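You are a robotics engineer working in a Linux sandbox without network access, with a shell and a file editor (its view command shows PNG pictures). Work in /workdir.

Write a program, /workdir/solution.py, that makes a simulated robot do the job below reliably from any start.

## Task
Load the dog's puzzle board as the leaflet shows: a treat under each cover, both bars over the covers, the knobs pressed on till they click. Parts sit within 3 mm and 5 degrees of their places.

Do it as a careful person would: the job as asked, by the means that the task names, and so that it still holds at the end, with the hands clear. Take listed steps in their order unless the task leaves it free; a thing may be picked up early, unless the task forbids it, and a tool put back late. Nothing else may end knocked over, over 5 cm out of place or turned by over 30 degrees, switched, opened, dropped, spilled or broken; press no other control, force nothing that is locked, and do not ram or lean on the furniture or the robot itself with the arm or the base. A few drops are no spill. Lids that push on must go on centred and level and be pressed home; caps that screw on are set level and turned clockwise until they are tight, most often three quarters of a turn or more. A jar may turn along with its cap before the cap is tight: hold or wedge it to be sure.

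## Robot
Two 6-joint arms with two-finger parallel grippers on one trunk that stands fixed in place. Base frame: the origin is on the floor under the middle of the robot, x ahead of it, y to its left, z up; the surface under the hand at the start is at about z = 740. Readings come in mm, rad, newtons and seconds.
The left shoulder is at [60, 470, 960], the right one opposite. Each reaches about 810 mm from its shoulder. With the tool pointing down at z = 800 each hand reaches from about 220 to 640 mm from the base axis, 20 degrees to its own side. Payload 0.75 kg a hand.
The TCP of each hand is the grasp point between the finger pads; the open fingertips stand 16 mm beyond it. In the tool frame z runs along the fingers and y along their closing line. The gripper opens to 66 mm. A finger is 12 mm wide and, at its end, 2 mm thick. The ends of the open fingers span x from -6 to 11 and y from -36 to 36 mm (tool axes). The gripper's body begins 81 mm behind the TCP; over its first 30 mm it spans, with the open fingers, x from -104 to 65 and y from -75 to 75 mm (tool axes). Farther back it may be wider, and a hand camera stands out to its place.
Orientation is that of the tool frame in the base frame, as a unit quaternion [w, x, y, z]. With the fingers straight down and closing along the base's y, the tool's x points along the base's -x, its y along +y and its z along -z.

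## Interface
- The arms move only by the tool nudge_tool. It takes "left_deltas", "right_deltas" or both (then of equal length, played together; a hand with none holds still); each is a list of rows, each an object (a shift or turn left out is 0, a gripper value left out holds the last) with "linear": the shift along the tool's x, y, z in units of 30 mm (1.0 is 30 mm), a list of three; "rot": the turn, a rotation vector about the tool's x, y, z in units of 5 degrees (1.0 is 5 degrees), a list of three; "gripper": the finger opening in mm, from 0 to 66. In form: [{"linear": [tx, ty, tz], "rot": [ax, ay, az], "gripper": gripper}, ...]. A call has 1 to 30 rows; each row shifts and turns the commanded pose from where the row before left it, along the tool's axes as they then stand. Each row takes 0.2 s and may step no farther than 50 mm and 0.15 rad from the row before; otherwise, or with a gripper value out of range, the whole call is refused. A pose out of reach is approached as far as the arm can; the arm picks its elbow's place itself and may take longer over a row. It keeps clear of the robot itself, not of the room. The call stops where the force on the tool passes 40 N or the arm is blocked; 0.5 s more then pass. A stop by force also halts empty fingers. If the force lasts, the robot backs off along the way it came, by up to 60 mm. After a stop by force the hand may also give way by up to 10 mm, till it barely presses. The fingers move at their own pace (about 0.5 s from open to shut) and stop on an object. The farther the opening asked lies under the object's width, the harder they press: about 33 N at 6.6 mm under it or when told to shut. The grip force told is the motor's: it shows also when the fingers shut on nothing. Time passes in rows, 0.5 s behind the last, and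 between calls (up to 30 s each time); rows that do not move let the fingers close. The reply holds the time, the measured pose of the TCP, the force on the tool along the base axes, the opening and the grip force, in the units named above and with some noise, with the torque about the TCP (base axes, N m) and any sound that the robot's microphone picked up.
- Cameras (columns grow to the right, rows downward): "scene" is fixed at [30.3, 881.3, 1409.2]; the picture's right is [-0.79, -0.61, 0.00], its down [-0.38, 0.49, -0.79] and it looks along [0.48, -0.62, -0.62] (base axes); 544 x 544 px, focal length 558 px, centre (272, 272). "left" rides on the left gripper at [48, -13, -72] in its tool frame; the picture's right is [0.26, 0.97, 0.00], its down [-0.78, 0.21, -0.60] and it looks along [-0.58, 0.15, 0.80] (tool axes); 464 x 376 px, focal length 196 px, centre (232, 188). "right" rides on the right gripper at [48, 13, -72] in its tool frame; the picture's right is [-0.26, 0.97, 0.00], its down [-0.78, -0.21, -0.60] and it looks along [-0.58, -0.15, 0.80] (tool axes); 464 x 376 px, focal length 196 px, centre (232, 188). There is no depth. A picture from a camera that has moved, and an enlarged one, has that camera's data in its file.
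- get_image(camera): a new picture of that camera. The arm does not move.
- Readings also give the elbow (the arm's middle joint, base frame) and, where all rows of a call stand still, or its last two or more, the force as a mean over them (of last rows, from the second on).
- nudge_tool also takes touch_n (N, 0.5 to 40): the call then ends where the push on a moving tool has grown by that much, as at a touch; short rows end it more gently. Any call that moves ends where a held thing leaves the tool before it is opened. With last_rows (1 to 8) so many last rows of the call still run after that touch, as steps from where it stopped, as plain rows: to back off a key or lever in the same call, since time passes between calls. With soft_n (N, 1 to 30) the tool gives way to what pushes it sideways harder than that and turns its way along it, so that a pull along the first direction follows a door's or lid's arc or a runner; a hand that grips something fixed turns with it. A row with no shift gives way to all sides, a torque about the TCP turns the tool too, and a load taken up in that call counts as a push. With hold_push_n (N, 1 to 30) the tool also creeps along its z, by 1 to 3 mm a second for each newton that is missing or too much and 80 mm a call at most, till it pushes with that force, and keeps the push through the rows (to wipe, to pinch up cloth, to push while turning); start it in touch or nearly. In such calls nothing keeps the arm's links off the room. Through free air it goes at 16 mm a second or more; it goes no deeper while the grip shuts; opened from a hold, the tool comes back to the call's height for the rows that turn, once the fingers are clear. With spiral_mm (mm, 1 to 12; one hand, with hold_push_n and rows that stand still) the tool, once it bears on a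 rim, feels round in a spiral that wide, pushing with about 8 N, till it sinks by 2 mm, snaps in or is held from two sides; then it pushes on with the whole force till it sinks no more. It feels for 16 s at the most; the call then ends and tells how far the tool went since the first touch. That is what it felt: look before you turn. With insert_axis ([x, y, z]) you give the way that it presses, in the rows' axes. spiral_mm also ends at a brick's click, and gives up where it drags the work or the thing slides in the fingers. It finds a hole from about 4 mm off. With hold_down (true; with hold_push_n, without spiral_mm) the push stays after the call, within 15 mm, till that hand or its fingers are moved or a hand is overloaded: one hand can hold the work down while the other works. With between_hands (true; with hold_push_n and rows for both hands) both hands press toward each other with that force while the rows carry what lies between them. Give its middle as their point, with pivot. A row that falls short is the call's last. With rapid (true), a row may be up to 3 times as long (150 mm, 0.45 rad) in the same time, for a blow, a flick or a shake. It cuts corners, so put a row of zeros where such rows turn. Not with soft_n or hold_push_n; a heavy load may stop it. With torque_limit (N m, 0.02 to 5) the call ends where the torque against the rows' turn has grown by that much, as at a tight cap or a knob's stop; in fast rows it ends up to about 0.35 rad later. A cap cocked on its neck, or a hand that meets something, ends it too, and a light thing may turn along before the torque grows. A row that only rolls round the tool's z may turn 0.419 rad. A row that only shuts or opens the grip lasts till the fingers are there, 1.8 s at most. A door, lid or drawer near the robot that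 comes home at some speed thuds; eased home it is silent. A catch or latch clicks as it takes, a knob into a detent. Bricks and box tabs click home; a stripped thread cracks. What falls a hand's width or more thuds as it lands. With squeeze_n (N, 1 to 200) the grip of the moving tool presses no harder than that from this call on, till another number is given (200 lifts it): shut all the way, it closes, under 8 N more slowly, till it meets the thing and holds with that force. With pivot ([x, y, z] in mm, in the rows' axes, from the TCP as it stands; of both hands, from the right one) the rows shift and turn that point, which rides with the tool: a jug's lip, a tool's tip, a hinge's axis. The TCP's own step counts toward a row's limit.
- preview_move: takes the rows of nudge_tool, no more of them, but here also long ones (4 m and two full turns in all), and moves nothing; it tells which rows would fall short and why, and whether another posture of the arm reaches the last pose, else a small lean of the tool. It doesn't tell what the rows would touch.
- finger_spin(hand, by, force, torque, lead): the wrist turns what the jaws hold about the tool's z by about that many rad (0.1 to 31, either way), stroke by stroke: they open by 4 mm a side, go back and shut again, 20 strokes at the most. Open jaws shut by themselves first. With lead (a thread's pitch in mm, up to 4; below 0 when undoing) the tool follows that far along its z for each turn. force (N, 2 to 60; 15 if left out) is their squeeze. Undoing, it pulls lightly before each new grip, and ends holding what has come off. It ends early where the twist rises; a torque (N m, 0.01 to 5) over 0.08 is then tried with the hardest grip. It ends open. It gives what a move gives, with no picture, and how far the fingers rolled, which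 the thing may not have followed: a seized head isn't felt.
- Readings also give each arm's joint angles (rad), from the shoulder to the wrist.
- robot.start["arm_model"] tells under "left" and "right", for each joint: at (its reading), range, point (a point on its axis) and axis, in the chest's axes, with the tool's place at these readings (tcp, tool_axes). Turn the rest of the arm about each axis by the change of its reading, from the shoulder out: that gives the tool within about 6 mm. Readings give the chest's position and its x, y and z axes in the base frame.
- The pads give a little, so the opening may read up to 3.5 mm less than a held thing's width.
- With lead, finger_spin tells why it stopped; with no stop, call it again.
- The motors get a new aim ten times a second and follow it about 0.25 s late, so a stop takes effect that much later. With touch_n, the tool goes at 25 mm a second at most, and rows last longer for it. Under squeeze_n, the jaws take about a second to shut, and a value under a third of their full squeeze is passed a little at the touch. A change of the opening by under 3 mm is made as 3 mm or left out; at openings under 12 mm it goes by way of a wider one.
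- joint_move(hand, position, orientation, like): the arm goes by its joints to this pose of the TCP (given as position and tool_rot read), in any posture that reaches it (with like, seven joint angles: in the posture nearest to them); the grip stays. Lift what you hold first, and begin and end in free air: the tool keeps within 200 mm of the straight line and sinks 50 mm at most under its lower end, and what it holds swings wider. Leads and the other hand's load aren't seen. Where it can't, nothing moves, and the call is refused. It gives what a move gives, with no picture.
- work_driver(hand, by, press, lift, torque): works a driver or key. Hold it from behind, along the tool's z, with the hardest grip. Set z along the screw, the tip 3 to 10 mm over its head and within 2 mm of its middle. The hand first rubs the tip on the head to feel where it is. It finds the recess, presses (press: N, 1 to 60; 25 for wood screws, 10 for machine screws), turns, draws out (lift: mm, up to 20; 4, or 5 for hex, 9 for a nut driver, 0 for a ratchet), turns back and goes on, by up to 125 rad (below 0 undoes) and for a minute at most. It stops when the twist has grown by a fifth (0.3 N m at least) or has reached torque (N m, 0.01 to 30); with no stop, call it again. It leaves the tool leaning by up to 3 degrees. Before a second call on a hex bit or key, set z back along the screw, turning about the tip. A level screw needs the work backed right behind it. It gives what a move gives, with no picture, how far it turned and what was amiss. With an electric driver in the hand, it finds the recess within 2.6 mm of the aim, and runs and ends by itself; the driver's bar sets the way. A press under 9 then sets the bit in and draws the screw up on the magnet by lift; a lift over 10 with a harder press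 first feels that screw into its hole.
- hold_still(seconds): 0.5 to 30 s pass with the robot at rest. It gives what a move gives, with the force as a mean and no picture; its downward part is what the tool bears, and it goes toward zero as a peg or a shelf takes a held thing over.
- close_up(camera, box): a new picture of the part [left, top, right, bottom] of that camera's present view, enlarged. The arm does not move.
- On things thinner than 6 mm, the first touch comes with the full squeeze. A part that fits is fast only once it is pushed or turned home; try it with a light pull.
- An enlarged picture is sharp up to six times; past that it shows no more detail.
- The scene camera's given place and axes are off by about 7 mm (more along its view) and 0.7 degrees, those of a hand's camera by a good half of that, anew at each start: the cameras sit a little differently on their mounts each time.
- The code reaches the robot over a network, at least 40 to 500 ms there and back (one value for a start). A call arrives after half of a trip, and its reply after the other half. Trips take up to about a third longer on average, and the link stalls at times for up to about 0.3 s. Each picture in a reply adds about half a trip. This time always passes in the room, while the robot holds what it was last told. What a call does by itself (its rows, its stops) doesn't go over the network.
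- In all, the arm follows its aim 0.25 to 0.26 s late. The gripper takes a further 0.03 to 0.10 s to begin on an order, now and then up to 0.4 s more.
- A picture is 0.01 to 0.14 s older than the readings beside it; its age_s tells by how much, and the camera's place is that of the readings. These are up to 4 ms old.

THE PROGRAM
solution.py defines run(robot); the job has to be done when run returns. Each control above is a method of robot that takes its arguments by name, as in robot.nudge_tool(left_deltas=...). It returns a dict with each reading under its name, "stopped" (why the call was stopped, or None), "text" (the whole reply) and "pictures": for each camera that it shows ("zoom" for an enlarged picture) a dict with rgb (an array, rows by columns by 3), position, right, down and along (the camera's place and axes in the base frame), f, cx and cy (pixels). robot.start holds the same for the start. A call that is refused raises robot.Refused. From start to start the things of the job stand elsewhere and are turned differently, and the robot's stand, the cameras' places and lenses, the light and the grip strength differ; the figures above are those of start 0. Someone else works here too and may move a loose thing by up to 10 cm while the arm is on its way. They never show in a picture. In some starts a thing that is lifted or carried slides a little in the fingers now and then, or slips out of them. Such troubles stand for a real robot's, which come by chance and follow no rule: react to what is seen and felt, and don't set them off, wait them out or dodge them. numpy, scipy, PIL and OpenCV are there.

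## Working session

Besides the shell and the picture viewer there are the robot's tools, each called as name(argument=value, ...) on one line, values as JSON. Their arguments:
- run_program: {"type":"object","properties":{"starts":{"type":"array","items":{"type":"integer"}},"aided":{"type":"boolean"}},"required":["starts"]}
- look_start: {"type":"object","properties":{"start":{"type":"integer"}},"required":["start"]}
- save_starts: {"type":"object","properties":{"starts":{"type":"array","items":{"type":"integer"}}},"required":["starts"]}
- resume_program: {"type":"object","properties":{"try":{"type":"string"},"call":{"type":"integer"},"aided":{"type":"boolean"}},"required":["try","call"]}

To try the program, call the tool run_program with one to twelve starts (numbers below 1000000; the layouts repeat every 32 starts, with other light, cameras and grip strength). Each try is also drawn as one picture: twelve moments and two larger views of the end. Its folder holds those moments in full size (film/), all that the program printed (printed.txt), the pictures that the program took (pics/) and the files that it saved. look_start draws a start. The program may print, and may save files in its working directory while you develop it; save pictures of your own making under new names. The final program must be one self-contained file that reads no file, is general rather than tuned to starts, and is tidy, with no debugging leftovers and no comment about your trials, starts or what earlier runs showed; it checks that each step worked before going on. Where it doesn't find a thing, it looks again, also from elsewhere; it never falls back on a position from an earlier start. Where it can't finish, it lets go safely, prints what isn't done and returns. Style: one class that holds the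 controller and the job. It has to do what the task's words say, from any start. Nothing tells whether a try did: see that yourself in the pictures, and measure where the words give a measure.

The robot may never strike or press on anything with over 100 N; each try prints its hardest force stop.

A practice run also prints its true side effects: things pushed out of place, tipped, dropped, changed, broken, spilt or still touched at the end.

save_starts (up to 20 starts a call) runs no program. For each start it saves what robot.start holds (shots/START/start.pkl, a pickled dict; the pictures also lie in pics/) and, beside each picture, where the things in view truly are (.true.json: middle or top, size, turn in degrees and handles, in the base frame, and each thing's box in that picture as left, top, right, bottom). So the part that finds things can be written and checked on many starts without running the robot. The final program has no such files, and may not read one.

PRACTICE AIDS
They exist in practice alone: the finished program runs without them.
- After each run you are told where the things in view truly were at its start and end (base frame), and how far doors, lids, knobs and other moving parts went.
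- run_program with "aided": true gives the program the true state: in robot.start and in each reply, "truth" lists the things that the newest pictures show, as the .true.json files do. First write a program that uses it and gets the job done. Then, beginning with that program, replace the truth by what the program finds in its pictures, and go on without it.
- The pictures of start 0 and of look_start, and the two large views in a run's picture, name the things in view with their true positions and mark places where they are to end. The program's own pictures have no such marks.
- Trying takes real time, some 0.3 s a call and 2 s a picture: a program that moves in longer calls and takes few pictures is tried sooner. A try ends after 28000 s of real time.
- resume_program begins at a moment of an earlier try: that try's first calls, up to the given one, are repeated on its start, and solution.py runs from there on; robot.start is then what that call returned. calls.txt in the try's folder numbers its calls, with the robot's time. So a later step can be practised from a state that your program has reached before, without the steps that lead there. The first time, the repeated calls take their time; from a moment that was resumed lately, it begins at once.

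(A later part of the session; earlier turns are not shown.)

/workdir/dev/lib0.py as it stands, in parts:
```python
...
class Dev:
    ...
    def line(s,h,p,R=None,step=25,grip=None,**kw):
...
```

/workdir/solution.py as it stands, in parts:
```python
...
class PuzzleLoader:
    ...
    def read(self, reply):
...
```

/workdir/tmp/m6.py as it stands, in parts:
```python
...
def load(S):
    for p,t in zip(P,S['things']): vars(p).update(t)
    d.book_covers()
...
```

```bash
cd /workdir && python3 - <<'E'
import json,glob
for f in glob.glob('shots/112/pics/*.true.json'):
    d=json.load(open(f))
    L=d if isinstance(d,list) else d.get('things',d)
    for t in L:
        if any(k in str(t.get('name','')) for k in ('tray','bar','board')): print(f.split('/')[-1],t)
E
sed -n 1078,1460p solution.py
```

```text
000_scene.true.json {'name': 'puzzle board', 'centre': [496.0, -42.0, 775.0], 'size': [300.0, 190.0, 70.0], 'yaw': 180.0, 'tilt': 0, 'foot_top_z': [740.0, 810.0], 'box': [233, 213, 369, 293]}
000_scene.true.json {'name': 'lock bar', 'centre': [556.0, -189.0, 747.0], 'size': [270.0, 32.0, 14.0], 'yaw': -3.0, 'tilt': 0, 'foot_top_z': [740.0, 754.0], 'box': [280, 208, 359, 254]}
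000_scene.true.json {'name': 'lock bar', 'centre': [738.0, -272.0, 747.0], 'size': [270.0, 32.0, 14.0], 'yaw': 170.0, 'tilt': 0, 'foot_top_z': [740.0, 754.0], 'box': [256, 160, 301, 201]}
000_right.true.json {'name': 'puzzle board', 'centre': [496.0, -42.0, 775.0], 'size': [300.0, 190.0, 70.0], 'yaw': 180.0, 'tilt': 0, 'foot_top_z': [740.0, 810.0], 'box': [196, 64, 339, 242]}
000_right.true.json {'name': 'lock bar', 'centre': [556.0, -189.0, 747.0], 'size': [270.0, 32.0, 14.0], 'yaw': -3.0, 'tilt': 0, 'foot_top_z': [740.0, 754.0], 'box': [180, 151, 230, 250]}
000_right.true.json {'name': 'lock bar', 'centre': [738.0, -272.0, 747.0], 'size': [270.0, 32.0, 14.0], 'yaw': 170.0, 'tilt': 0, 'foot_top_z': [740.0, 754.0], 'box': [186, 227, 214, 290]}
000_left.true.json {'name': 'puzzle board', 'centre': [496.0, -42.0, 775.0], 'size': [300.0, 190.0, 70.0], 'yaw': 180.0, 'tilt': 0, 'foot_top_z': [740.0, 810.0], 'box': [7, 33, 171, 230]}
000_left.true.json {'name': 'lock bar', 'centre': [556.0, -189.0, 747.0], 'size': [270.0, 32.0, 14.0], 'yaw': -3.0, 'tilt': 0, 'foot_top_z': [740.0, 754.0], 'box': [0, 79, 34, 149]}
000_left.true.json {'name': 'lock bar', 'centre': [738.0, -272.0, 747.0], 'size': [270.0, 32.0, 14.0], 'yaw': 170.0, 'tilt': 0, 'foot_top_z': [740.0, 754.0], 'box': [0, 231, 18, 253]}

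    # Planning

    def relief(self, without=None):
        """How high the known things stand on each cell of the map, with a margin."""
        heights = np.float32(CELLS[..., 0] < PLATFORM_FRONT + 6) * np.float32(PLATFORM_TOP - self.table)
        things = [thing for thing in self.things(without) if not any(thing is arm.held for arm in self.arms)]
        bodies = [carry(thing.pose, body.points) for thing in things for body in thing.kind.solids]
        if without is not self.board:
            paint(heights, bodies.pop(0), BOARD_TOP + 3)
            for kind in COVERS.values():
                recess = self.board.pose @ kind.seats[0]
                paint(heights, carry(recess, ring(kind.outline, 0, 0)), RECESS_FLOOR + 2)
        for points in sorted(bodies, key=lambda points: points[:, 2].max()):
            paint(heights, points, points[:, 2].max() - self.table + 4)
        return cv2.dilate(heights, np.ones((3, 3)))

    def room(self, without=None):
        """How far each cell is from the nearest one that is not known to be free table."""
        free = self.bare.copy()
        if without:
            paint(free, carry(without.pose, ring(without.kind.outline, 20, 0)), 1)
        free = cv2.morphologyEx(free, cv2.MORPH_CLOSE, np.ones((4, 4)))
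        free[self.relief(without) > 0] = 0
        return CELL * cv2.distanceTransform(np.pad(free, 1), cv2.DIST_L2, 5)[1:-1, 1:-1]

    def clear(self, heights, points):
        return (points[:, 2] - self.table > heights[cell_of(points)]).all()

    def strain(self, arm, poses, spare=0.):
        """How awkward it is to come down to each of these tool poses; infinite out of reach."""
        q = self.joints(arm, poses)
        reached = within_range(q, spare) & within_range(self.joints(arm, raised(poses, 80)), -.07)
        cost = (((1.15 - q[..., 2]).clip(0) / .4) ** 2 + ((.7 - q[..., 4]).clip(0) / .3) ** 2
                + ((q[..., 1] - 1.1).clip(0) / .05) ** 2 + (q[..., 3] / 1.2) ** 2 + (q[..., 5] / 2.4) ** 4)
        return np.where(reached, cost, np.inf)

    @staticmethod
    def fingertips_at(height, yaw, lean):
        """The tool pose whose pads are over the origin and whose lowest tip is at that height."""
        return (shift(0, 0, height + 6.5 * np.cos(lean) + 5.5 * abs(np.sin(lean)))
                @ pointing(yaw, lean) @ shift(*-PAD))

    def vacancies(self, kind):
        taken = [part.seat for part in self.parts if part.kind is kind and part.seat is not None]
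        return [seat for seat in kind.seats if all(apart(seat, other) > 20 for other in taken)]

    def fittings(self, kind):
        """Every pose on the board in which this kind of part is still wanted."""
        return twins(kind, self.vacancies(kind))

    def stopovers(self, part):
        """Free places on the table, and how awkward it is to take the part to a seat from each.

        The more often the part has been gripped, the more an easy way to the seat counts.
        """
        kind = part.kind
        places = shift(*self.dice.uniform([220, -480], [680, 700], (5000, 2)).T, self.table)
        places = places @ turn(2, self.dice.uniform(-np.pi, np.pi, len(places)))
        edge = dotted(ring(kind.outline, 0, 0), 15)[0]
        room = self.room(part)[cell_of(edge @ places[:, :3, :3].swapaxes(1, 2) + places[:, None, :3, 3])].min(1)
        usable = np.flatnonzero(room > 20)[:500]
        places, costs = places[usable], np.full(len(usable), LAST_RESORT)
        grasps = self.fingertips_at(kind.tips, *self.approaches(kind, STEEPEST - 5))
        seats = self.board.pose @ self.fittings(kind)
        for arm in self.arms:
            stretch = ((norm((places - arm.shoulder)[:, :2, 3], axis=1) - 420) / 50) ** 2
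            for grasp in grasps[::1 + len(grasps) // 60]:
                if (k := self.choose_place(arm, part, inv(grasp), seats, 0)) is not None:
                    onward = part.grasps * self.strain(arm, raised(seats[k], kind.release) @ grasp)
                    costs = np.minimum(costs, self.strain(arm, places @ grasp) + stretch + onward)
        return places, costs + (45 / room[usable]) ** 2

    @staticmethod
    def approaches(kind, steepest):
        yaws, leans = np.meshgrid(np.arange(kind.sides) * 2 * np.pi / kind.sides,
                                  np.arange(-20, steepest + 1, 5) * DEGREE)
        return yaws.ravel(), leans.ravel()

    def choose_grasp(self, part, places, extra, steepest):
        """The easiest way to grip the part so that it can be set down at one of these places."""
        kind, places = part.kind, raised(places, part.kind.release)
        yaws, leans = self.approaches(kind, steepest)
        grasps = self.fingertips_at(kind.tips, yaws, leans)
        slants = (part.pose @ grasps)[:, 2, 1]
        costs = np.full((len(self.arms), len(grasps), len(places)), np.inf)
        for arm, own in zip(self.arms, costs):
            first = self.strain(arm, part.pose @ grasps) + (leans / .3) ** 2 + (slants / .2) ** 2
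            first += self.dice.random(len(first)) * part.grasps
            able = np.isfinite(first)
            own[able] = first[able, None] + 2 * self.strain(arm, places @ grasps[able, None]) + extra
        heights = self.relief(part)
        gaps = [(gap, gripper_points(gap)) for gap in (kind.width + 22, kind.width + 10)]
        body = gripper_body(kind)
        for _ in range(400):
            side, k, place = np.unravel_index(costs.argmin(), costs.shape)
            if np.isinf(costs[side, k, place]):
                break
            gap = next((gap for gap, points in gaps
                        if self.clear(heights, carry(part.pose @ grasps[k], points))), None)
            if gap is None:
                costs[:, k] = np.inf
            elif self.clear(heights, carry(places[place] @ grasps[k], body)):
                return Record(arm=self.arms[side], grasp=grasps[k], gap=gap, cost=costs[side, k, place])
            else:
                costs[:, k, place] = np.inf
        return None

    def choose_among(self, part, grasps, extra):
        """The easiest of these grasps, by which a part is only moved to a better place, or None."""
        heights, gap, tools = self.relief(part), part.kind.width + 18, part.pose @ grasps
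        plans = [Record(arm=arm, grasp=grasp, gap=gap, cost=cost) for arm in self.arms
                 for grasp, tool, cost in zip(grasps, tools, self.strain(arm, tools, -.02) + extra)
                 if np.isfinite(cost) and self.clear(heights, carry(tool, gripper_points(gap)))]
        return min(plans, key=lambda plan: plan.cost + self.dice.random() * part.grasps, default=None)

    def choose_stretch(self, part):
        """A way to grip a cover or a knob at the very end of an arm's reach, higher up than usual."""
        place, facing = flat(part.pose)
        yaw = np.angle(min(place - self.shoulders, key=abs) / facing)
        lifts, leans = (grid.ravel() for grid in np.meshgrid([3, 6, 9], np.arange(40, 66) * DEGREE))
        return self.choose_among(part, self.fingertips_at(part.kind.tips + lifts, yaw, leans), lifts / 2)

    def choose_pinch(self, part):
        """A way to grip a part that has fallen over, by the faces at its upper edge."""
        kind = part.kind
        ways, middle = turn(2, np.arange(0, 360, 10) * DEGREE), kind.solids[0].points[:, 2].max() / 2
        reaches = (kind.outline[:, 2:] / (kind.outline[:, :2] @ ways[:, :2, 0].T).clip(1e-3)).min(0)
        grasps = ways @ shift(reaches - 8, 0, middle) @ turn(1, -np.pi / 2)
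        grasps = np.vstack([grasps @ turn(2, roll) @ shift(*-PAD) for roll in (-np.pi / 2, np.pi / 2)])
        return self.choose_among(part, grasps, 9 * (1 + (part.pose @ grasps)[:, 2, 2]))

    def choose_detour(self, part):
        """A way to grip a part that cannot be taken straight to its seat, or None."""
        if part.kind.falls and tilt(part.pose) > 70 * DEGREE:
            return self.choose_pinch(part)
        plan = self.choose_grasp(part, *self.stopovers(part), 55)
        if part.kind is BAR:
            return plan if plan and plan.cost < LAST_RESORT else None
        return plan if plan or part.kind is TREAT else self.choose_stretch(part)

    def choose_place(self, arm, part, hold, places, extra, spare=0.):
        """The index of the easiest of these places for a part held like that, or None."""
        goals = raised(places, part.kind.release) @ inv(hold)
        costs = 2 * self.strain(arm, goals, spare) + extra
        if np.isinf(costs).all():
            return None
        heights, body = self.relief(part), gripper_body(part.kind)
        return next((k for k in np.argsort(costs)[:np.isfinite(costs).sum()]
                     if self.clear(heights, carry(goals[k], body))), None)

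    def remoteness(self, thing, middles, facings, room):
        """How far the board's seats lie beyond easy reach, or how hard it is to get at a bar's middle."""
        def beyond(reach, bar_middles):
            rays = (bar_middles - self.shoulders[:, None]) / facings
            leaning = 105 * abs(rays.real / rays)  # the fingers can only lean along a bar
            return (abs(rays) - leaning - reach).clip(0)

        if thing is self.board:
            seats = np.multiply.outer(np.array(WELLS + POSTS) @ [1, 1j], facings) + middles
            return (norm((abs(np.subtract.outer(seats, self.shoulders)) - 590).clip(0), axis=(0, -1)) / 2
                    + sum(beyond(560, middles + facings * flat(seat)[0]).sum(0) for seat in BAR.seats))
        beside = room[cell_of(middles + np.outer([25j, -25j], facings))].min(0)
        return beyond(470, middles).min(0) + 2 * (40 - beside).clip(0)

    def choose_path(self, thing, start, way, tips):
        """An arm and its easiest poses for leading the shut fingertips along a straight way, or None."""
        heights, points, leans = self.relief(thing), gripper_points(0), np.arange(0, 51, 2.5) * DEGREE
        spots = start + np.outer(np.linspace(0, 1, 2 + int(norm(way) / 40)), way)
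        for arm in sorted(self.arms, key=lambda arm: norm(start - arm.shoulder[:3, 3])):
            yaws = np.arctan2(*(spots - arm.shoulder[:3, 3]).T[1::-1])
            tools = shift(*spots.T)[:, None] @ self.fingertips_at(tips, yaws[:, None], leans)
            efforts = self.strain(arm, tools) + (leans / .3) ** 2
            tools = tools[np.arange(len(spots)), efforts.argmin(1)]
            if np.isfinite(efforts.min(1)).all() and all(self.clear(heights, carry(tool, points)) for tool in tools):
                return Record(arm=arm, path=inv(thing.pose) @ tools)
        return None

    def choose_drag(self, thing):
        """The pull by one of its holes that, with up to two more to follow, leaves the thing nearest."""
        kind, room = thing.kind, self.room(thing)
        lying = np.atleast_1d(*flat(thing.pose))
        now = self.remoteness(thing, *lying, room)
        first = pulls = slides(kind, *lying, room, self.shoulders)
        roots, spent = np.arange(len(first.way)), abs(first.way) / 40
        costs = totals = spent + self.remoteness(thing, first.middle, first.facing, room)
        for _ in range(2):
            best = np.argsort(totals)
            cells = np.round([pulls.middle.real / 30, pulls.middle.imag / 30, np.angle(pulls.facing) / .17])
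            best = best[np.sort(np.unique(cells[:, best], axis=1, return_index=True)[1])[:150]]
            pulls = slides(kind, pulls.middle[best], pulls.facing[best], room, self.shoulders)
            roots, spent = roots[best[pulls.origin]], spent[best[pulls.origin]] + 12 + abs(pulls.way) / 40
            totals = spent + self.remoteness(thing, pulls.middle, pulls.facing, room)
            np.minimum.at(costs, roots, totals)
        for k in np.argsort(costs)[:min((costs < now - 18).sum(), 200)]:
            hole, way, end = (np.array([z[k].real, z[k].imag, 0]) for z in (first.hole, first.way, first.middle))
            pull = self.choose_path(thing, carry(thing.pose, hole), way + kind.pull.slack * unit(way), kind.pull.tips)
            if pull:
                pull.end = shift(*end + self.table * UP) @ turn(2, np.angle(first.facing[k]))
                pull.outward = unit(way) @ unit((thing.pose - pull.arm.shoulder)[:3, 3] * [1, 1, 0])
                return pull
        return None
    # Handling

    def approach(self, arm, thing, grasp, gap, above):
        """Comes down to a thing in two stages, measuring it at each, and ends at the grasp."""
        prior = standing(10, 2.5 if thing.kind is TREAT else 1.3, 1, 10)
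        if self.perched(thing):
            prior = reframed(standing(10, 4, 5, 10), shift(*-thing.pose[:3, 3]) @ thing.pose)
        up = way_out(thing.pose @ grasp)
        self.travel(arm, raised(raised(thing.pose @ grasp, above, up), 45))
        self.grip(arm, gap)
        for low in (False, True):
            if low:
                self.glide(arm, [raised(thing.pose @ grasp, above, up)], 12)
            view, before = self.look(arm), thing.pose
            self.note_bare(view)
            if thing is self.board:
                self.refit_board(view)
            elif not self.refit([view], thing, prior):
                self.forget(thing)
                raise RuntimeError(f'the {thing.name} is not where it was')
            if apart(before, thing.pose) > 12:
                raise RuntimeError(f'the {thing.name} has moved')
        goal = thing.pose @ grasp
        self.settle(arm, raised(goal, above - 3, up), within=3)
        self.descend(arm, goal, PAD, up=up)
        if (self.tool(arm) - goal)[:3, 3] @ up > 5:
            self.rise(arm, 40, up)
            raise RuntimeError(f'the fingers were held up at the {thing.name}')

    def perched(self, thing):
        return thing.pose[2, 3] > self.table + 12 or tilt(thing.pose) > 5 * DEGREE

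    @staticmethod
    def holds(arm, kind):
        return kind.width - 6 < arm.gap < kind.width + 3

    def drag(self, thing):
        """Draws a thing nearer with the shut fingertips in a hole; tells whether there was a way."""
        pull = self.choose_drag(thing)
        if pull is None:
            return False
        arm = pull.arm
        self.approach(arm, thing, pull.path[0], 0, thing.kind.face - thing.kind.pull.tips + 14)
        sinking = thing.kind.pull.give * (1 + pull.outward)  # under load, the soft arm sinks as it pushes away
        path, thing.pose = raised(thing.pose @ pull.path, sinking - 5), pull.end
        self.forget(thing)
        self.glide(arm, path, 5)
        self.relax(arm)
        self.rise(arm, 70)
        return True

    def fetch(self, parts):
        """Picks up the handiest of these parts, for its seat or else for a nearer place."""
        plans = [(self.choose_grasp(part, self.board.pose @ self.fittings(part.kind), 0, STEEPEST), part)
                 for part in parts]
        if not any(plan for plan, _ in plans):
            plans = [(self.choose_detour(part), part) for part in parts]
        plans = [(plan, part) for plan, part in plans if plan]
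        if plans:
            self.pick(*min(plans, key=lambda pair: pair[0].cost))
        elif not (parts[0].kind is BAR and (any(map(self.drag, parts)) or self.move_over())):
            self.forget(parts[0])
            raise RuntimeError(f'there is no way to grip the {parts[0].name}')

    def move_over(self):
        """Shifts a fitted bar to the other seat if just one arm reaches that; tells whether it did."""
        seats, grasps = self.fittings(BAR), self.fingertips_at(BAR.tips, *self.approaches(BAR, STEEPEST))
        places = self.board.pose @ seats
        if any(self.strain(arm, places[0] @ grasps).min() > 1 for arm in self.arms):
            for bar in (part for part in self.parts if part.kind is BAR and part.done):
                if plan := self.choose_grasp(bar, places, 0, STEEPEST):
                    bar.seat, bar.done = None, False
                    self.pick(plan, bar)
                    self.fit(plan.arm, seats[0])
                    return True
        return False

    def pick(self, plan, part):
        part.grasps, part.misses = part.grasps + 1, 0
        arm, kind = plan.arm, part.kind
        self.approach(arm, part, plan.grasp, plan.gap, kind.height - kind.tips + 10)
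        self.settle(arm, part.pose @ plan.grasp, within=1.5 if kind is TREAT else 3)
        self.grip(arm, 0, kind.squeeze)
        if not self.holds(arm, kind):
            self.grip(arm, plan.gap)
            self.forget(part)
            self.rise(arm, 40, way_out(self.tool(arm)))
            raise RuntimeError(f'the {part.name} was not gripped')
        pads = plan.grasp @ shift(*PAD)
        off = to_twist(inv(self.tool(arm) @ shift(*PAD)) @ part.pose @ pads)
        arm.held = part
        arm.hold = shift(*PAD) @ from_twist(off * [1, 0, 1, 0, 1, 0]) @ inv(pads)
        self.rise(arm, 50)
        self.gauge(arm, self.look(arm), trusted=True)

    def gauge(self, arm, view, trusted=False):
        """Measures how the part lies in the fingers.

        Over the board a glossy part's sides mirror the wood, so only a clear slide counts there.
        Too little of a treat shows to tell a slide.
        """
        kind, screens, tool = arm.held.kind, self.screens(arm.held), self.tool(arm)
        pose, pinch = tool @ arm.hold, shift(*-PAD) @ arm.hold
        firm = track([view], kind, pose, reframed(belief(kind.firmness, (1, 1.5, 4)), pinch), FINE, screens)
        slid = track([view], kind, pose, reframed(belief((8, .5, 8), (1, 20, 5)), pinch), COARSE, screens)
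        if kind is not TREAT and slid.score > max(.7, firm.score + (.2 if slid.score > .93 else .35)):
            arm.hold = inv(tool) @ slid.pose
        elif (trusted or kind is BAR) and firm.score > .7:
            arm.hold = inv(tool) @ firm.pose

    def deliver(self, arm):
        """Fits what the arm holds, or sets it down where it can be gripped better."""
        part = arm.held
        if part.clicked:
            return self.let_go(arm)
        part.seat = None
        seats = self.fittings(part.kind)
        k = self.choose_place(arm, part, arm.hold, self.board.pose @ seats, 0, -.015)
        if k is None or part.misses > 2 or tilt(arm.hold) < np.pi - (STEEPEST + 6) * DEGREE:
            return self.set_down(arm)
        part.misses += 1
        self.fit(arm, seats[k])

    def set_down(self, arm):
        part = arm.held
        places, costs = self.stopovers(part)
        places, costs = twins(part.kind, places), np.repeat(costs, part.kind.symmetry)
        if tilt(arm.hold) < 110 * DEGREE:  # pinched, it is put down on its far edge and drops onto its underside
            places = places @ resting(part.kind, from_twist(np.r_[0, 0, 0, .6 * np.cross(UP, arm.hold[2, :3])]))
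        k = self.choose_place(arm, part, arm.hold, places, costs)
        if k is None:
            raise RuntimeError(f'there is no place for the {part.name}')
        goal = places[k] @ inv(arm.hold)
        self.travel(arm, raised(goal, 15))
        self.descend(arm, raised(goal, -2), arm.hold[:3, 3])
        self.let_go(arm)
        self.forget(part)

    def let_go(self, arm):
        self.relax(arm)
        kind = self.release(arm).kind
        self.grip(arm, kind.width + kind.spare)
        self.rise(arm, 55, way_out(self.tool(arm)))

    def fit(self, arm, seat):
        """Lines the part up over its seat by sight, lowers it, feels it in and lets go."""
        part, kind = arm.held, arm.held.kind

        def over(height):
            return raised(self.board.pose @ seat, height) @ inv(arm.hold)

        def height():
            return (self.tool(arm) @ arm.hold - self.board.pose @ seat)[2, 3]

        self.travel(arm, over(kind.entry + 40))
        view = self.look(arm)
        self.gauge(arm, view)
        self.refit_board(view)
        if kind is TREAT and self.notice_treats(view):
            return
        self.glide(arm, [over(kind.entry + 15)], 10)
        view = self.look(arm)
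        self.gauge(arm, view)
        self.refit([view], self.board, ON_TABLE, .6)
        point = arm.hold[:3, 3]
        self.descend(arm, over(kind.entry + 4), point)
        self.settle(arm, over(max(height(), kind.entry + 4)), point, .6 if kind is BAR else 1.1)
        part.seat, self.pressed = seat, part if kind is KNOB else None
        self.descend(arm, over(kind.release), point, 0 if kind is TREAT else kind.entry)
        if kind is KNOB or (kind is not TREAT and height() > 2.5):
            self.push(arm, 18 if kind is KNOB else 8, spiral_mm=4)
        if kind is KNOB and not part.clicked and apart(self.tool(arm) @ arm.hold, self.board.pose @ seat) > 4:
            self.settle(arm, over(height()), point, 1.5)  # the arm has given way and cocked the knob on its post
            self.descend(arm, over(1), point)
        if height() > kind.release + 6.5 and not part.clicked:
            self.rise(arm, kind.entry + 20)
            raise RuntimeError(f'the {part.name} did not go in')
        if kind is TREAT:
            self.settle(arm, over(min(height(), kind.release + 2)), point, 1.1)
        self.let_go(arm)
```

save_starts(starts=[16,48,80,144])

```text
shots/16: start.pkl, pics/000_scene.true.json, pics/000_right.true.json, pics/000_left.true.json
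shots/48: start.pkl, pics/000_scene.true.json, pics/000_right.true.json, pics/000_left.true.json
shots/80: start.pkl, pics/000_scene.true.json, pics/000_right.true.json, pics/000_left.true.json
shots/144: start.pkl, pics/000_scene.true.json, pics/000_right.true.json, pics/000_left.true.json
```

```bash
cd /workdir && python3 - <<'E'
import cv2,glob,json
print(cv2.imread('runs/050_start112/film/00_0s.png').shape)
print(open('shots/112/pics/000_scene.json').read())
for f in sorted(glob.glob('shots/*/pics/*.true.json')):
    s=int(f.split('/')[1])
    if s%32==16:
        d=json.load(open(f)); L=d if isinstance(d,list) else d.get('things',d)
        for t in L:
            if any(k in t['name'] for k in ('tray',)): print(f,t)
E
sed -n 1,24p solution.py; sed -n 228,322p solution.py; sed -n 467,553p solution.py; sed -n 700,735p solution.py; sed -n 786,812p solution.py
```

```text
(400, 640, 3)
{"position": [-368.7, 1043.2, 2078.1], "right": [-0.7515, -0.6597, 0.0], "down": [-0.4604, 0.5245, -0.7162], "along": [0.4725, -0.5382, -0.6979], "f": 747.3, "cx": 272.0, "cy": 272.0, "age_s": 0.103}
"""Loads the dog's puzzle board: six treats, six covers, two bars and two knobs.

The hand cameras find every part by fitting its outline to the edges in their
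pictures. Views of the board calibrate both arms at the start. The board is then
drawn within reach, and each part is measured on the table, again in the fingers
over its place, and once more after it has been let go.

Lengths are in mm and angles in rad. A pose is a 4 x 4 matrix; a thing's origin
is the middle of its underside.
"""
from types import SimpleNamespace as Record

import cv2
import numpy as np
from numpy.linalg import inv, norm
from scipy.optimize import least_squares
from scipy.spatial import ConvexHull
from scipy.spatial.transform import Rotation

DEGREE = np.pi / 180
UP = np.array([0., 0., 1.])


# Poses
BAR_HOLES = [(-111, 0), (-35, 0), (41, 0), (111, 0)]


def top_face(colour, outline, edge, pitch, solids=()):
    """How a part looks where its sides are in deep shade."""
    return Record(outline=outline, rims=[rim(colour, edge)], pitch=pitch,
                  solids=[solid(None, body.points) for body in solids])


def cover_kind(colour, outline, symmetry, well):
    plate = prism(colour, outline, [(-1.3, 0), (0, 1.3), (0, 12), (-1, 13)])
    stem = prism(colour, ellipse(6.8, 6.8, 16), [(0, 13), (0, 35.5), (-1.6, 38)])
    return Record(colour=colour, outline=outline, symmetry=symmetry, solids=[plate, stem], rims=[],
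                  seated=top_face(colour, outline, ring(outline, 0, 12.4), 1.5, [stem]),
                  pitch=1.5, height=38, face=11, floor=0, width=14, tips=18., sides=24, squeeze=200, spare=14,
                  well=well, seats=[shift(*well, RECESS_FLOOR)], entry=9., release=0., falls=(90, 128),
                  firmness=(1.5, .7, 1), limits=(2.5, 2.9, 7.5, 5.5 if symmetry < 24 else 360))


# A kind tells how a part looks (face: the height at which it is sought), how it is gripped (tips: the
# fingertips' height on it), how far above its seat it begins to enter and is let go, at which tilts it
# may lie after a fall, and how far it may seem off its seat (limits: sideways, up, tipped, turned).
COVERS = {
    'round cover': cover_kind('red', ellipse(25.45, 25.45), 24, (-106, -46)),
    'square cover': cover_kind('blue', polygon([23.4, 31.3] * 4), 4, (-30, -46)),
    'triangle cover': cover_kind('yellow', polygon([32.1, 20.2] * 3, 90), 3, (46, -46)),
    'pentagon cover': cover_kind('purple', polygon([23.6] * 5, -90), 5, (-46, 46)),
    'oval cover': cover_kind('orange', ellipse(30.2, 20.4), 2, (30, 46)),
    'hexagon cover': cover_kind('green', polygon([25.4] * 6, 90), 6, (106, 46))}
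WELLS = [kind.well for kind in COVERS.values()]
TREAT_OUTLINE, BAR_OUTLINE = rectangle(8.6, 8.6, 3), rectangle(135, 16, 5.5)
TREAT = Record(colour='brown', outline=TREAT_OUTLINE, symmetry=4, rims=[],
               solids=[prism('brown', TREAT_OUTLINE, [(-2.3, 0), (0, 3), (0, 14), (-2.3, 17)])],
               seated=top_face('brown', TREAT_OUTLINE, ring(TREAT_OUTLINE, 0, 15), 1.),
               pitch=1., height=17, face=13, floor=2, width=17, tips=9.5, sides=4, squeeze=4, spare=3.5,
               seats=[shift(*well, WELL_FLOOR) for well in WELLS], entry=22., release=6., falls=(),
               firmness=(1, .4, 1), limits=(2, 5, 15, 3.3))
BAR = Record(colour='brown', outline=BAR_OUTLINE, symmetry=1,
             solids=[prism(None, BAR_OUTLINE, [(0, 0), (0, 14)])],
             rims=[rim('brown', ring(ellipse(10, 10), 0, 14, hole)[::-1], 1.5, 1.) for hole in BAR_HOLES]
             + [rim('brown', ring(BAR_OUTLINE, 0, 14), 0., 1.)],
             pitch=2.5, height=14, face=10, floor=0, width=32, tips=3., sides=2, squeeze=200, spare=14,
             seats=[turn(2, yaw) @ shift(5, -46, COLLAR_TOP) for yaw in (0, np.pi)], entry=26., release=0.,
             falls=(), firmness=(.1, .3, .7), limits=(6, 1.8, 9, 3),
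             pull=Record(holes=BAR_HOLES, tips=8., slack=4., give=0., reach=725., gyration=85.))
KNOB = Record(colour='white', outline=ellipse(15, 15), symmetry=24, rims=[],
              solids=[prism('white', ellipse(14.65, 14.65), [(-1.5, 0), (0, 2), (0, 20), (-3.4, 26)])],
              pitch=1.5, height=26, face=13, floor=0, width=30, tips=6., sides=24, squeeze=200, spare=14,
              seats=[shift(*post, COLLAR_TOP + BAR.height) for post in POSTS], entry=12., release=0., falls=(90,),
              firmness=(1, .7, 1), limits=(4, 7, 10, 360))
BAR.seated, KNOB.seated = BAR, KNOB
BAR_ENDS = Record(outline=BAR_OUTLINE, solids=BAR.solids, rims=BAR.rims[:1] + BAR.rims[3:], pitch=2.5)
BAR_MIDDLE = Record(outline=BAR_OUTLINE, solids=[], rims=BAR.rims[1:3], pitch=1.5)


def twins(kind, poses):
    """Each of these poses, in every turn in which the part looks the same."""
    turns = turn(2, np.arange(kind.symmetry) * 2 * np.pi / kind.symmetry)
    return (np.reshape(poses, (-1, 1, 4, 4)) @ turns).reshape(-1, 4, 4)


def resting(kind, pose):
    """The part, turned like that, as it touches the table with its middle above the origin."""
    points = carry(pose, np.vstack([body.points for body in kind.solids]))
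    low, high = points.min(0), points.max(0)
    return shift(*-(low + high)[:2] / 2, -low[2]) @ pose


def toppled(kind):
    """The poses in which a part may lie that has fallen over."""
    sides = kind.outline[:len(kind.outline) // kind.symmetry]
    return [turn(2, yaw * DEGREE) @ resting(kind, turn(1, fall * DEGREE) @ turn(2, -np.arctan2(y, x)))
            for fall in kind.falls for x, y, _ in sides[::(len(sides) + 1) // 2] for yaw in range(0, 360, 45)]


def board_kind(covered=()):
    """The board, with these kinds of cover in their recesses."""
    outline = rectangle(150, 95, 9)
    rims = [rim('wood', ring(outline, 0, BOARD_TOP))]
    solids = [prism(None, outline, [(0, 0), (0, BOARD_TOP - 2)])]
    for post in POSTS:
        solids.append(prism(None, ellipse(7, 7, 12), [(0, BOARD_TOP), (0, POST_TOP)], post))
    for kind in COVERS.values():
        if any(kind is other for other in covered):
            rims.append(rim(kind.colour, carry(kind.seats[0], kind.seated.rims[0].points)))
            solids.append(solid(None, carry(kind.seats[0], kind.seated.solids[0].points)))
        else:
            rims.append(rim('wood', ring(kind.outline, 2.4, BOARD_TOP, kind.well)[::-1], 1.5))
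    return Record(colour='wood', outline=outline, symmetry=1, rims=rims, solids=solids, pitch=3.,
                  height=POST_TOP, face=BOARD_TOP,
                  pull=Record(holes=WELLS, tips=20., slack=18., give=5., reach=625., gyration=135.))


# Pictures

def cell_of(points):
    if np.iscomplexobj(points):
        points = np.stack([points.real, points.imag], -1)
    index = np.round((points[..., :2] - CELLS[0, 0]) / CELL).astype(int)
    return tuple(np.clip(index[..., k], 0, CELLS.shape[k] - 1) for k in (0, 1))


def paint(grid, points, value):
    corners = np.int32(np.round((points[:, 1::-1] - CELLS[0, 0, ::-1]) / CELL * 16))
    cv2.fillConvexPoly(grid, cv2.convexHull(corners), value, shift=4)


def stencil(kind, yaw):
    """Scores up to 2 where the thing's outline is filled and has an empty band around it."""
    size = int(norm(ring(kind.outline, 18, 0), axis=1).max() / CELL) + 1
    spots = np.stack(np.mgrid[-size:size + 1, -size:size + 1], -1) * CELL @ turn(2, yaw)[:2, :2]
    beyond = (spots @ kind.outline[:, :2].T - kind.outline[:, 2]).max(-1)
    inside, band = beyond < -1, (beyond > 5) & (beyond < 16)
    return np.float32(inside / inside.sum() - band / band.sum())


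def slides(kind, middles, facings, room, shoulders):
    """Where straight pulls by each hole can bring a thing from these flat poses, by a free way."""
    edge = dotted(ring(kind.outline, 0, 0), 16)[0][:, :2] @ [1, 1j]
    holes = np.array(kind.pull.holes) @ [1, 1j]

    def reached(spots):
        distances = abs(spots[:, None] - shoulders)
        return (distances > 240) & (distances < kind.pull.reach)

    def clearance(middle, facing):
        return room[cell_of(middle[:, None] + facing[:, None] * edge)].min(1)

    steps = 10 * np.exp(1j * np.arange(0, 360, 15) * DEGREE)
    origin, hole, step = (grid.ravel() for grid in np.meshgrid(np.arange(len(middles)), holes, steps))
    least = (clearance(middles, facings) - 2).clip(0, 12)
    middle, facing, ends = middles[origin], facings[origin], []
    able = reached(middle + facing * hole)
    for count in range(1, 31):
        lever = facing * hole
        facing = facing * np.exp(1j * (lever.conj() * step).imag / (kind.pull.gyration ** 2 + abs(hole) ** 2))
        middle = middle + lever + step - facing * hole
        able &= reached(middle + facing * hole)
        free = able.any(1) & ((count < 3) | (clearance(middle, facing) > least[origin]))
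        origin, hole, step, middle, facing, able = (row[free] for row in (origin, hole, step, middle, facing, able))
        ends.append((origin, hole, count * step, middle, facing))
    columns = map(np.concatenate, zip(*ends[2:]))
    return Record(**dict(zip(('origin', 'hole', 'way', 'middle', 'facing'), columns)))


# Joint friction: how far the command must lead a joint that moves, to either side of its rest
FRICTION = np.array([.003, .022, .0085, .0035, .005, .0045])
TRAVEL_HEIGHT = 96.
FARTHEST_VIEW = 580.  # keeps the hand short of the leaflet
STEEPEST = 30  # degrees of lean with which a part is still fitted
LAST_RESORT = 300.  # the cost of a place that brings a part no nearer to its seat
COARSE, FINE = (14, 10, 7, 5, 3, 2, 1.5), (5, 3, 2, 1.5, 1.5)
UNCALIBRATED, ON_TABLE = standing(30, 15, 4, 30), standing(8, .7, .25, 3)
LEVEL, ASKEW, FALLEN = standing(30, 1.5, 1, 30), standing(30, 15, 15, 30), standing(30, 1.5, 6, 30)


class PuzzleLoader:
    """The controller and the job. A step that fails raises RuntimeError and is tried anew."""

    def __init__(self, robot):
        self.robot = robot
        self.table = 740.
        self.arms = []
        for hand, sign in (('left', -1), ('right', 1)):
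            model = robot.start['arm_model'][hand]
            shoulder = shift(*np.round(np.add(model['point'][1], robot.start['chest position'])))
            self.arms.append(Record(
                hand=hand, signs=np.array([sign, 1, 1, sign, 1, sign]), shoulder=shoulder, base=shoulder,
                offsets=np.zeros(6), mount=np.eye(4), cast=np.zeros(2, np.float32), lenses=[],
                aim=None, way=np.zeros(6), bias=np.zeros(6), parked=False, held=None, hold=None))
        self.shoulders = np.array([flat(arm.shoulder)[0] for arm in self.arms])
        self.read(robot.start)
        self.board = Record(name='board', kind=board_kind(), pose=None, seat=None, lost=False)
        kinds = [('treat', TREAT)] * 6 + list(COVERS.items()) + [('bar', BAR)] * 2 + [('knob', KNOB)] * 2
        self.parts = [Record(name=name, kind=kind, pose=None, last=None, seat=None, done=False,
                             clicked=False, grasps=0, misses=0, looks=0) for name, kind in kinds]
        self.pressed = None
        self.bare = np.zeros(CELLS.shape[:2], np.uint8)
        self.dice = np.random.default_rng(0)

    # Moving the arms

    def rise(self, arm, height, up=UP):
        self.glide(arm, [raised(self.tool(arm), height, up)], 8)

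    def underside(self, arm, pose):
        """The lowest height of the gripper and what it holds, with the tool at this pose."""
        points = gripper_points(arm.gap)
        if arm.held:
            points = np.vstack([points, carry(arm.hold, arm.held.kind.solids[0].points)])
        return carry(pose, points)[:, 2].min()

    def aloft(self, arm, pose):
        return raised(pose, max(0., self.table + TRAVEL_HEIGHT - self.underside(arm, pose)))

    def travel(self, arm, goal):
        """Goes up, over everything on the table and down, with the other arm out of the way."""
        for other in self.arms:
            if other is not arm:
                self.park(other)
        if abs(arm.bias).max() > .012:  # the sum of many relative rows drifts
            self.anchor(arm)
        now = self.tool(arm)
        self.glide(arm, [self.aloft(arm, now), self.aloft(arm, goal), goal])
        if norm((goal - self.tool(arm))[:3, 3]) > 18:
            self.anchor(arm)
            raise RuntimeError(f'the {arm.hand} arm fell short')
        arm.bias += .3 * (self.joints(arm, goal) - arm.q).clip(-.012, .012)

    def park(self, arm):
        if not arm.parked:
            outward = -.25 * arm.signs[0]
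            goal = arm.shoulder @ turn(2, outward) @ shift(290, 0, 100) @ pointing(0, 0)
            self.glide(arm, [self.aloft(arm, self.tool(arm)), goal], 35)
            arm.parked = True

    def grip(self, arm, gap, squeeze=200):
        self.nudge(arm, [{'gripper': gap}], squeeze_n=squeeze)
        for reach in (.3, .15, .08, .05, .05):
            tint = np.median(tints[norm(tints - tint, axis=1) < reach], 0)
        arm.cast = np.float32(tint - TINTS['table'])

    def note_bare(self, view):
        rgb, known = self.from_above(view, 0)
        self.bare |= known & (likeness(rgb, view.arm.cast, 'table') > .5)

    def things(self, without=None):
        """The things whose place is known, brought up to date with the board and the hands."""
        for part in self.parts:
            if part.seat is not None:
                part.pose = self.board.pose @ part.seat
        for arm in self.arms:
            if arm.held:
                arm.held.pose = self.tool(arm) @ arm.hold
        return [thing for thing in [self.board] + self.parts
                if thing is not without and thing.pose is not None]

    def screens(self, thing):
        """The other things that may stand between a camera and this one."""
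        others = self.things(thing)
        if thing is self.board:
            return [other for other in others if other.seat is None or other.kind.width > 20]
        return others[1:] if thing.kind is TREAT else others

    def spot(self, view, kind, level=0., prior=LEVEL):
```

```bash
cd /workdir && python3 - <<'E'
import cv2,glob,json,numpy as np
rows=[]
runs=sorted(glob.glob('runs/049_start*')+glob.glob('runs/050_start*'))
tiles=[]
for r in runs:
    c=json.load(open(r+'/pics/000_scene.json'))
    R=np.array([c['right'],c['down'],c['along']]); p=np.array(c['position'])
    fs=sorted(glob.glob(r+'/film/*.png'))
    out=[]
    for f in (fs[0],fs[-1]):
        im=cv2.imread(f)[:,120:520]
        X,Y=np.meshgrid(np.arange(900,150,-2.5),np.arange(750,-750,-2.5),indexing='ij')
        P=(np.stack([X,Y,0*X+748],-1)-p)@R.T
        u=(c['f']*P[...,0]/P[...,2]+c['cx'])*400/544; v=(c['f']*P[...,1]/P[...,2]+c['cy'])*400/544
        o=cv2.remap(im,u.astype('f4'),v.astype('f4'),cv2.INTER_CUBIC)
        for y in range(-700,701,100): cv2.line(o,(int((750-y)/2.5),0),(int((750-y)/2.5),300),(255,255,0),1) if False else None
        cv2.putText(o,r[14:]+' '+f.split('/')[-1],(4,16),0,.55,(0,255,255),2); out.append(o)
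    if '112' in r:
        big=[]
        for f in (fs[9],fs[-1]):
            im=cv2.imread(f)[:,120:520]
            X,Y=np.meshgrid(np.arange(650,250,-.5),np.arange(-100,-500,-.5),indexing='ij')
            P=(np.stack([X,Y,0*X+750],-1)-p)@R.T
            u=(c['f']*P[...,0]/P[...,2]+c['cx'])*400/544; v=(c['f']*P[...,1]/P[...,2]+c['cy'])*400/544
            o=cv2.remap(im,u.astype('f4'),v.astype('f4'),cv2.INTER_CUBIC)
            for k in range(0,800,100):
                cv2.line(o,(k,0),(k,800),(255,255,0),1); cv2.line(o,(0,k),(800,k),(255,255,0),1)
                cv2.putText(o,str(-100-k//2),(k+2,12),0,.4,(0,255,255),1); cv2.putText(o,str(650-k//2),(2,k+24),0,.4,(0,255,255),1)
            big.append(o)
        cv2.imwrite('tmp/t112.png',np.hstack(big))
    tiles.append(np.vstack(out))
tiles.append(0*tiles[0])
cv2.imwrite('tmp/all.png',np.vstack([np.hstack(tiles[k:k+3]) for k in range(0,6,3)]))
cv2.imwrite('tmp/all2.png',np.vstack([np.hstack(tiles[k:k+3]) for k in range(6,12,3)]))
E
```

```text
(no output)
```

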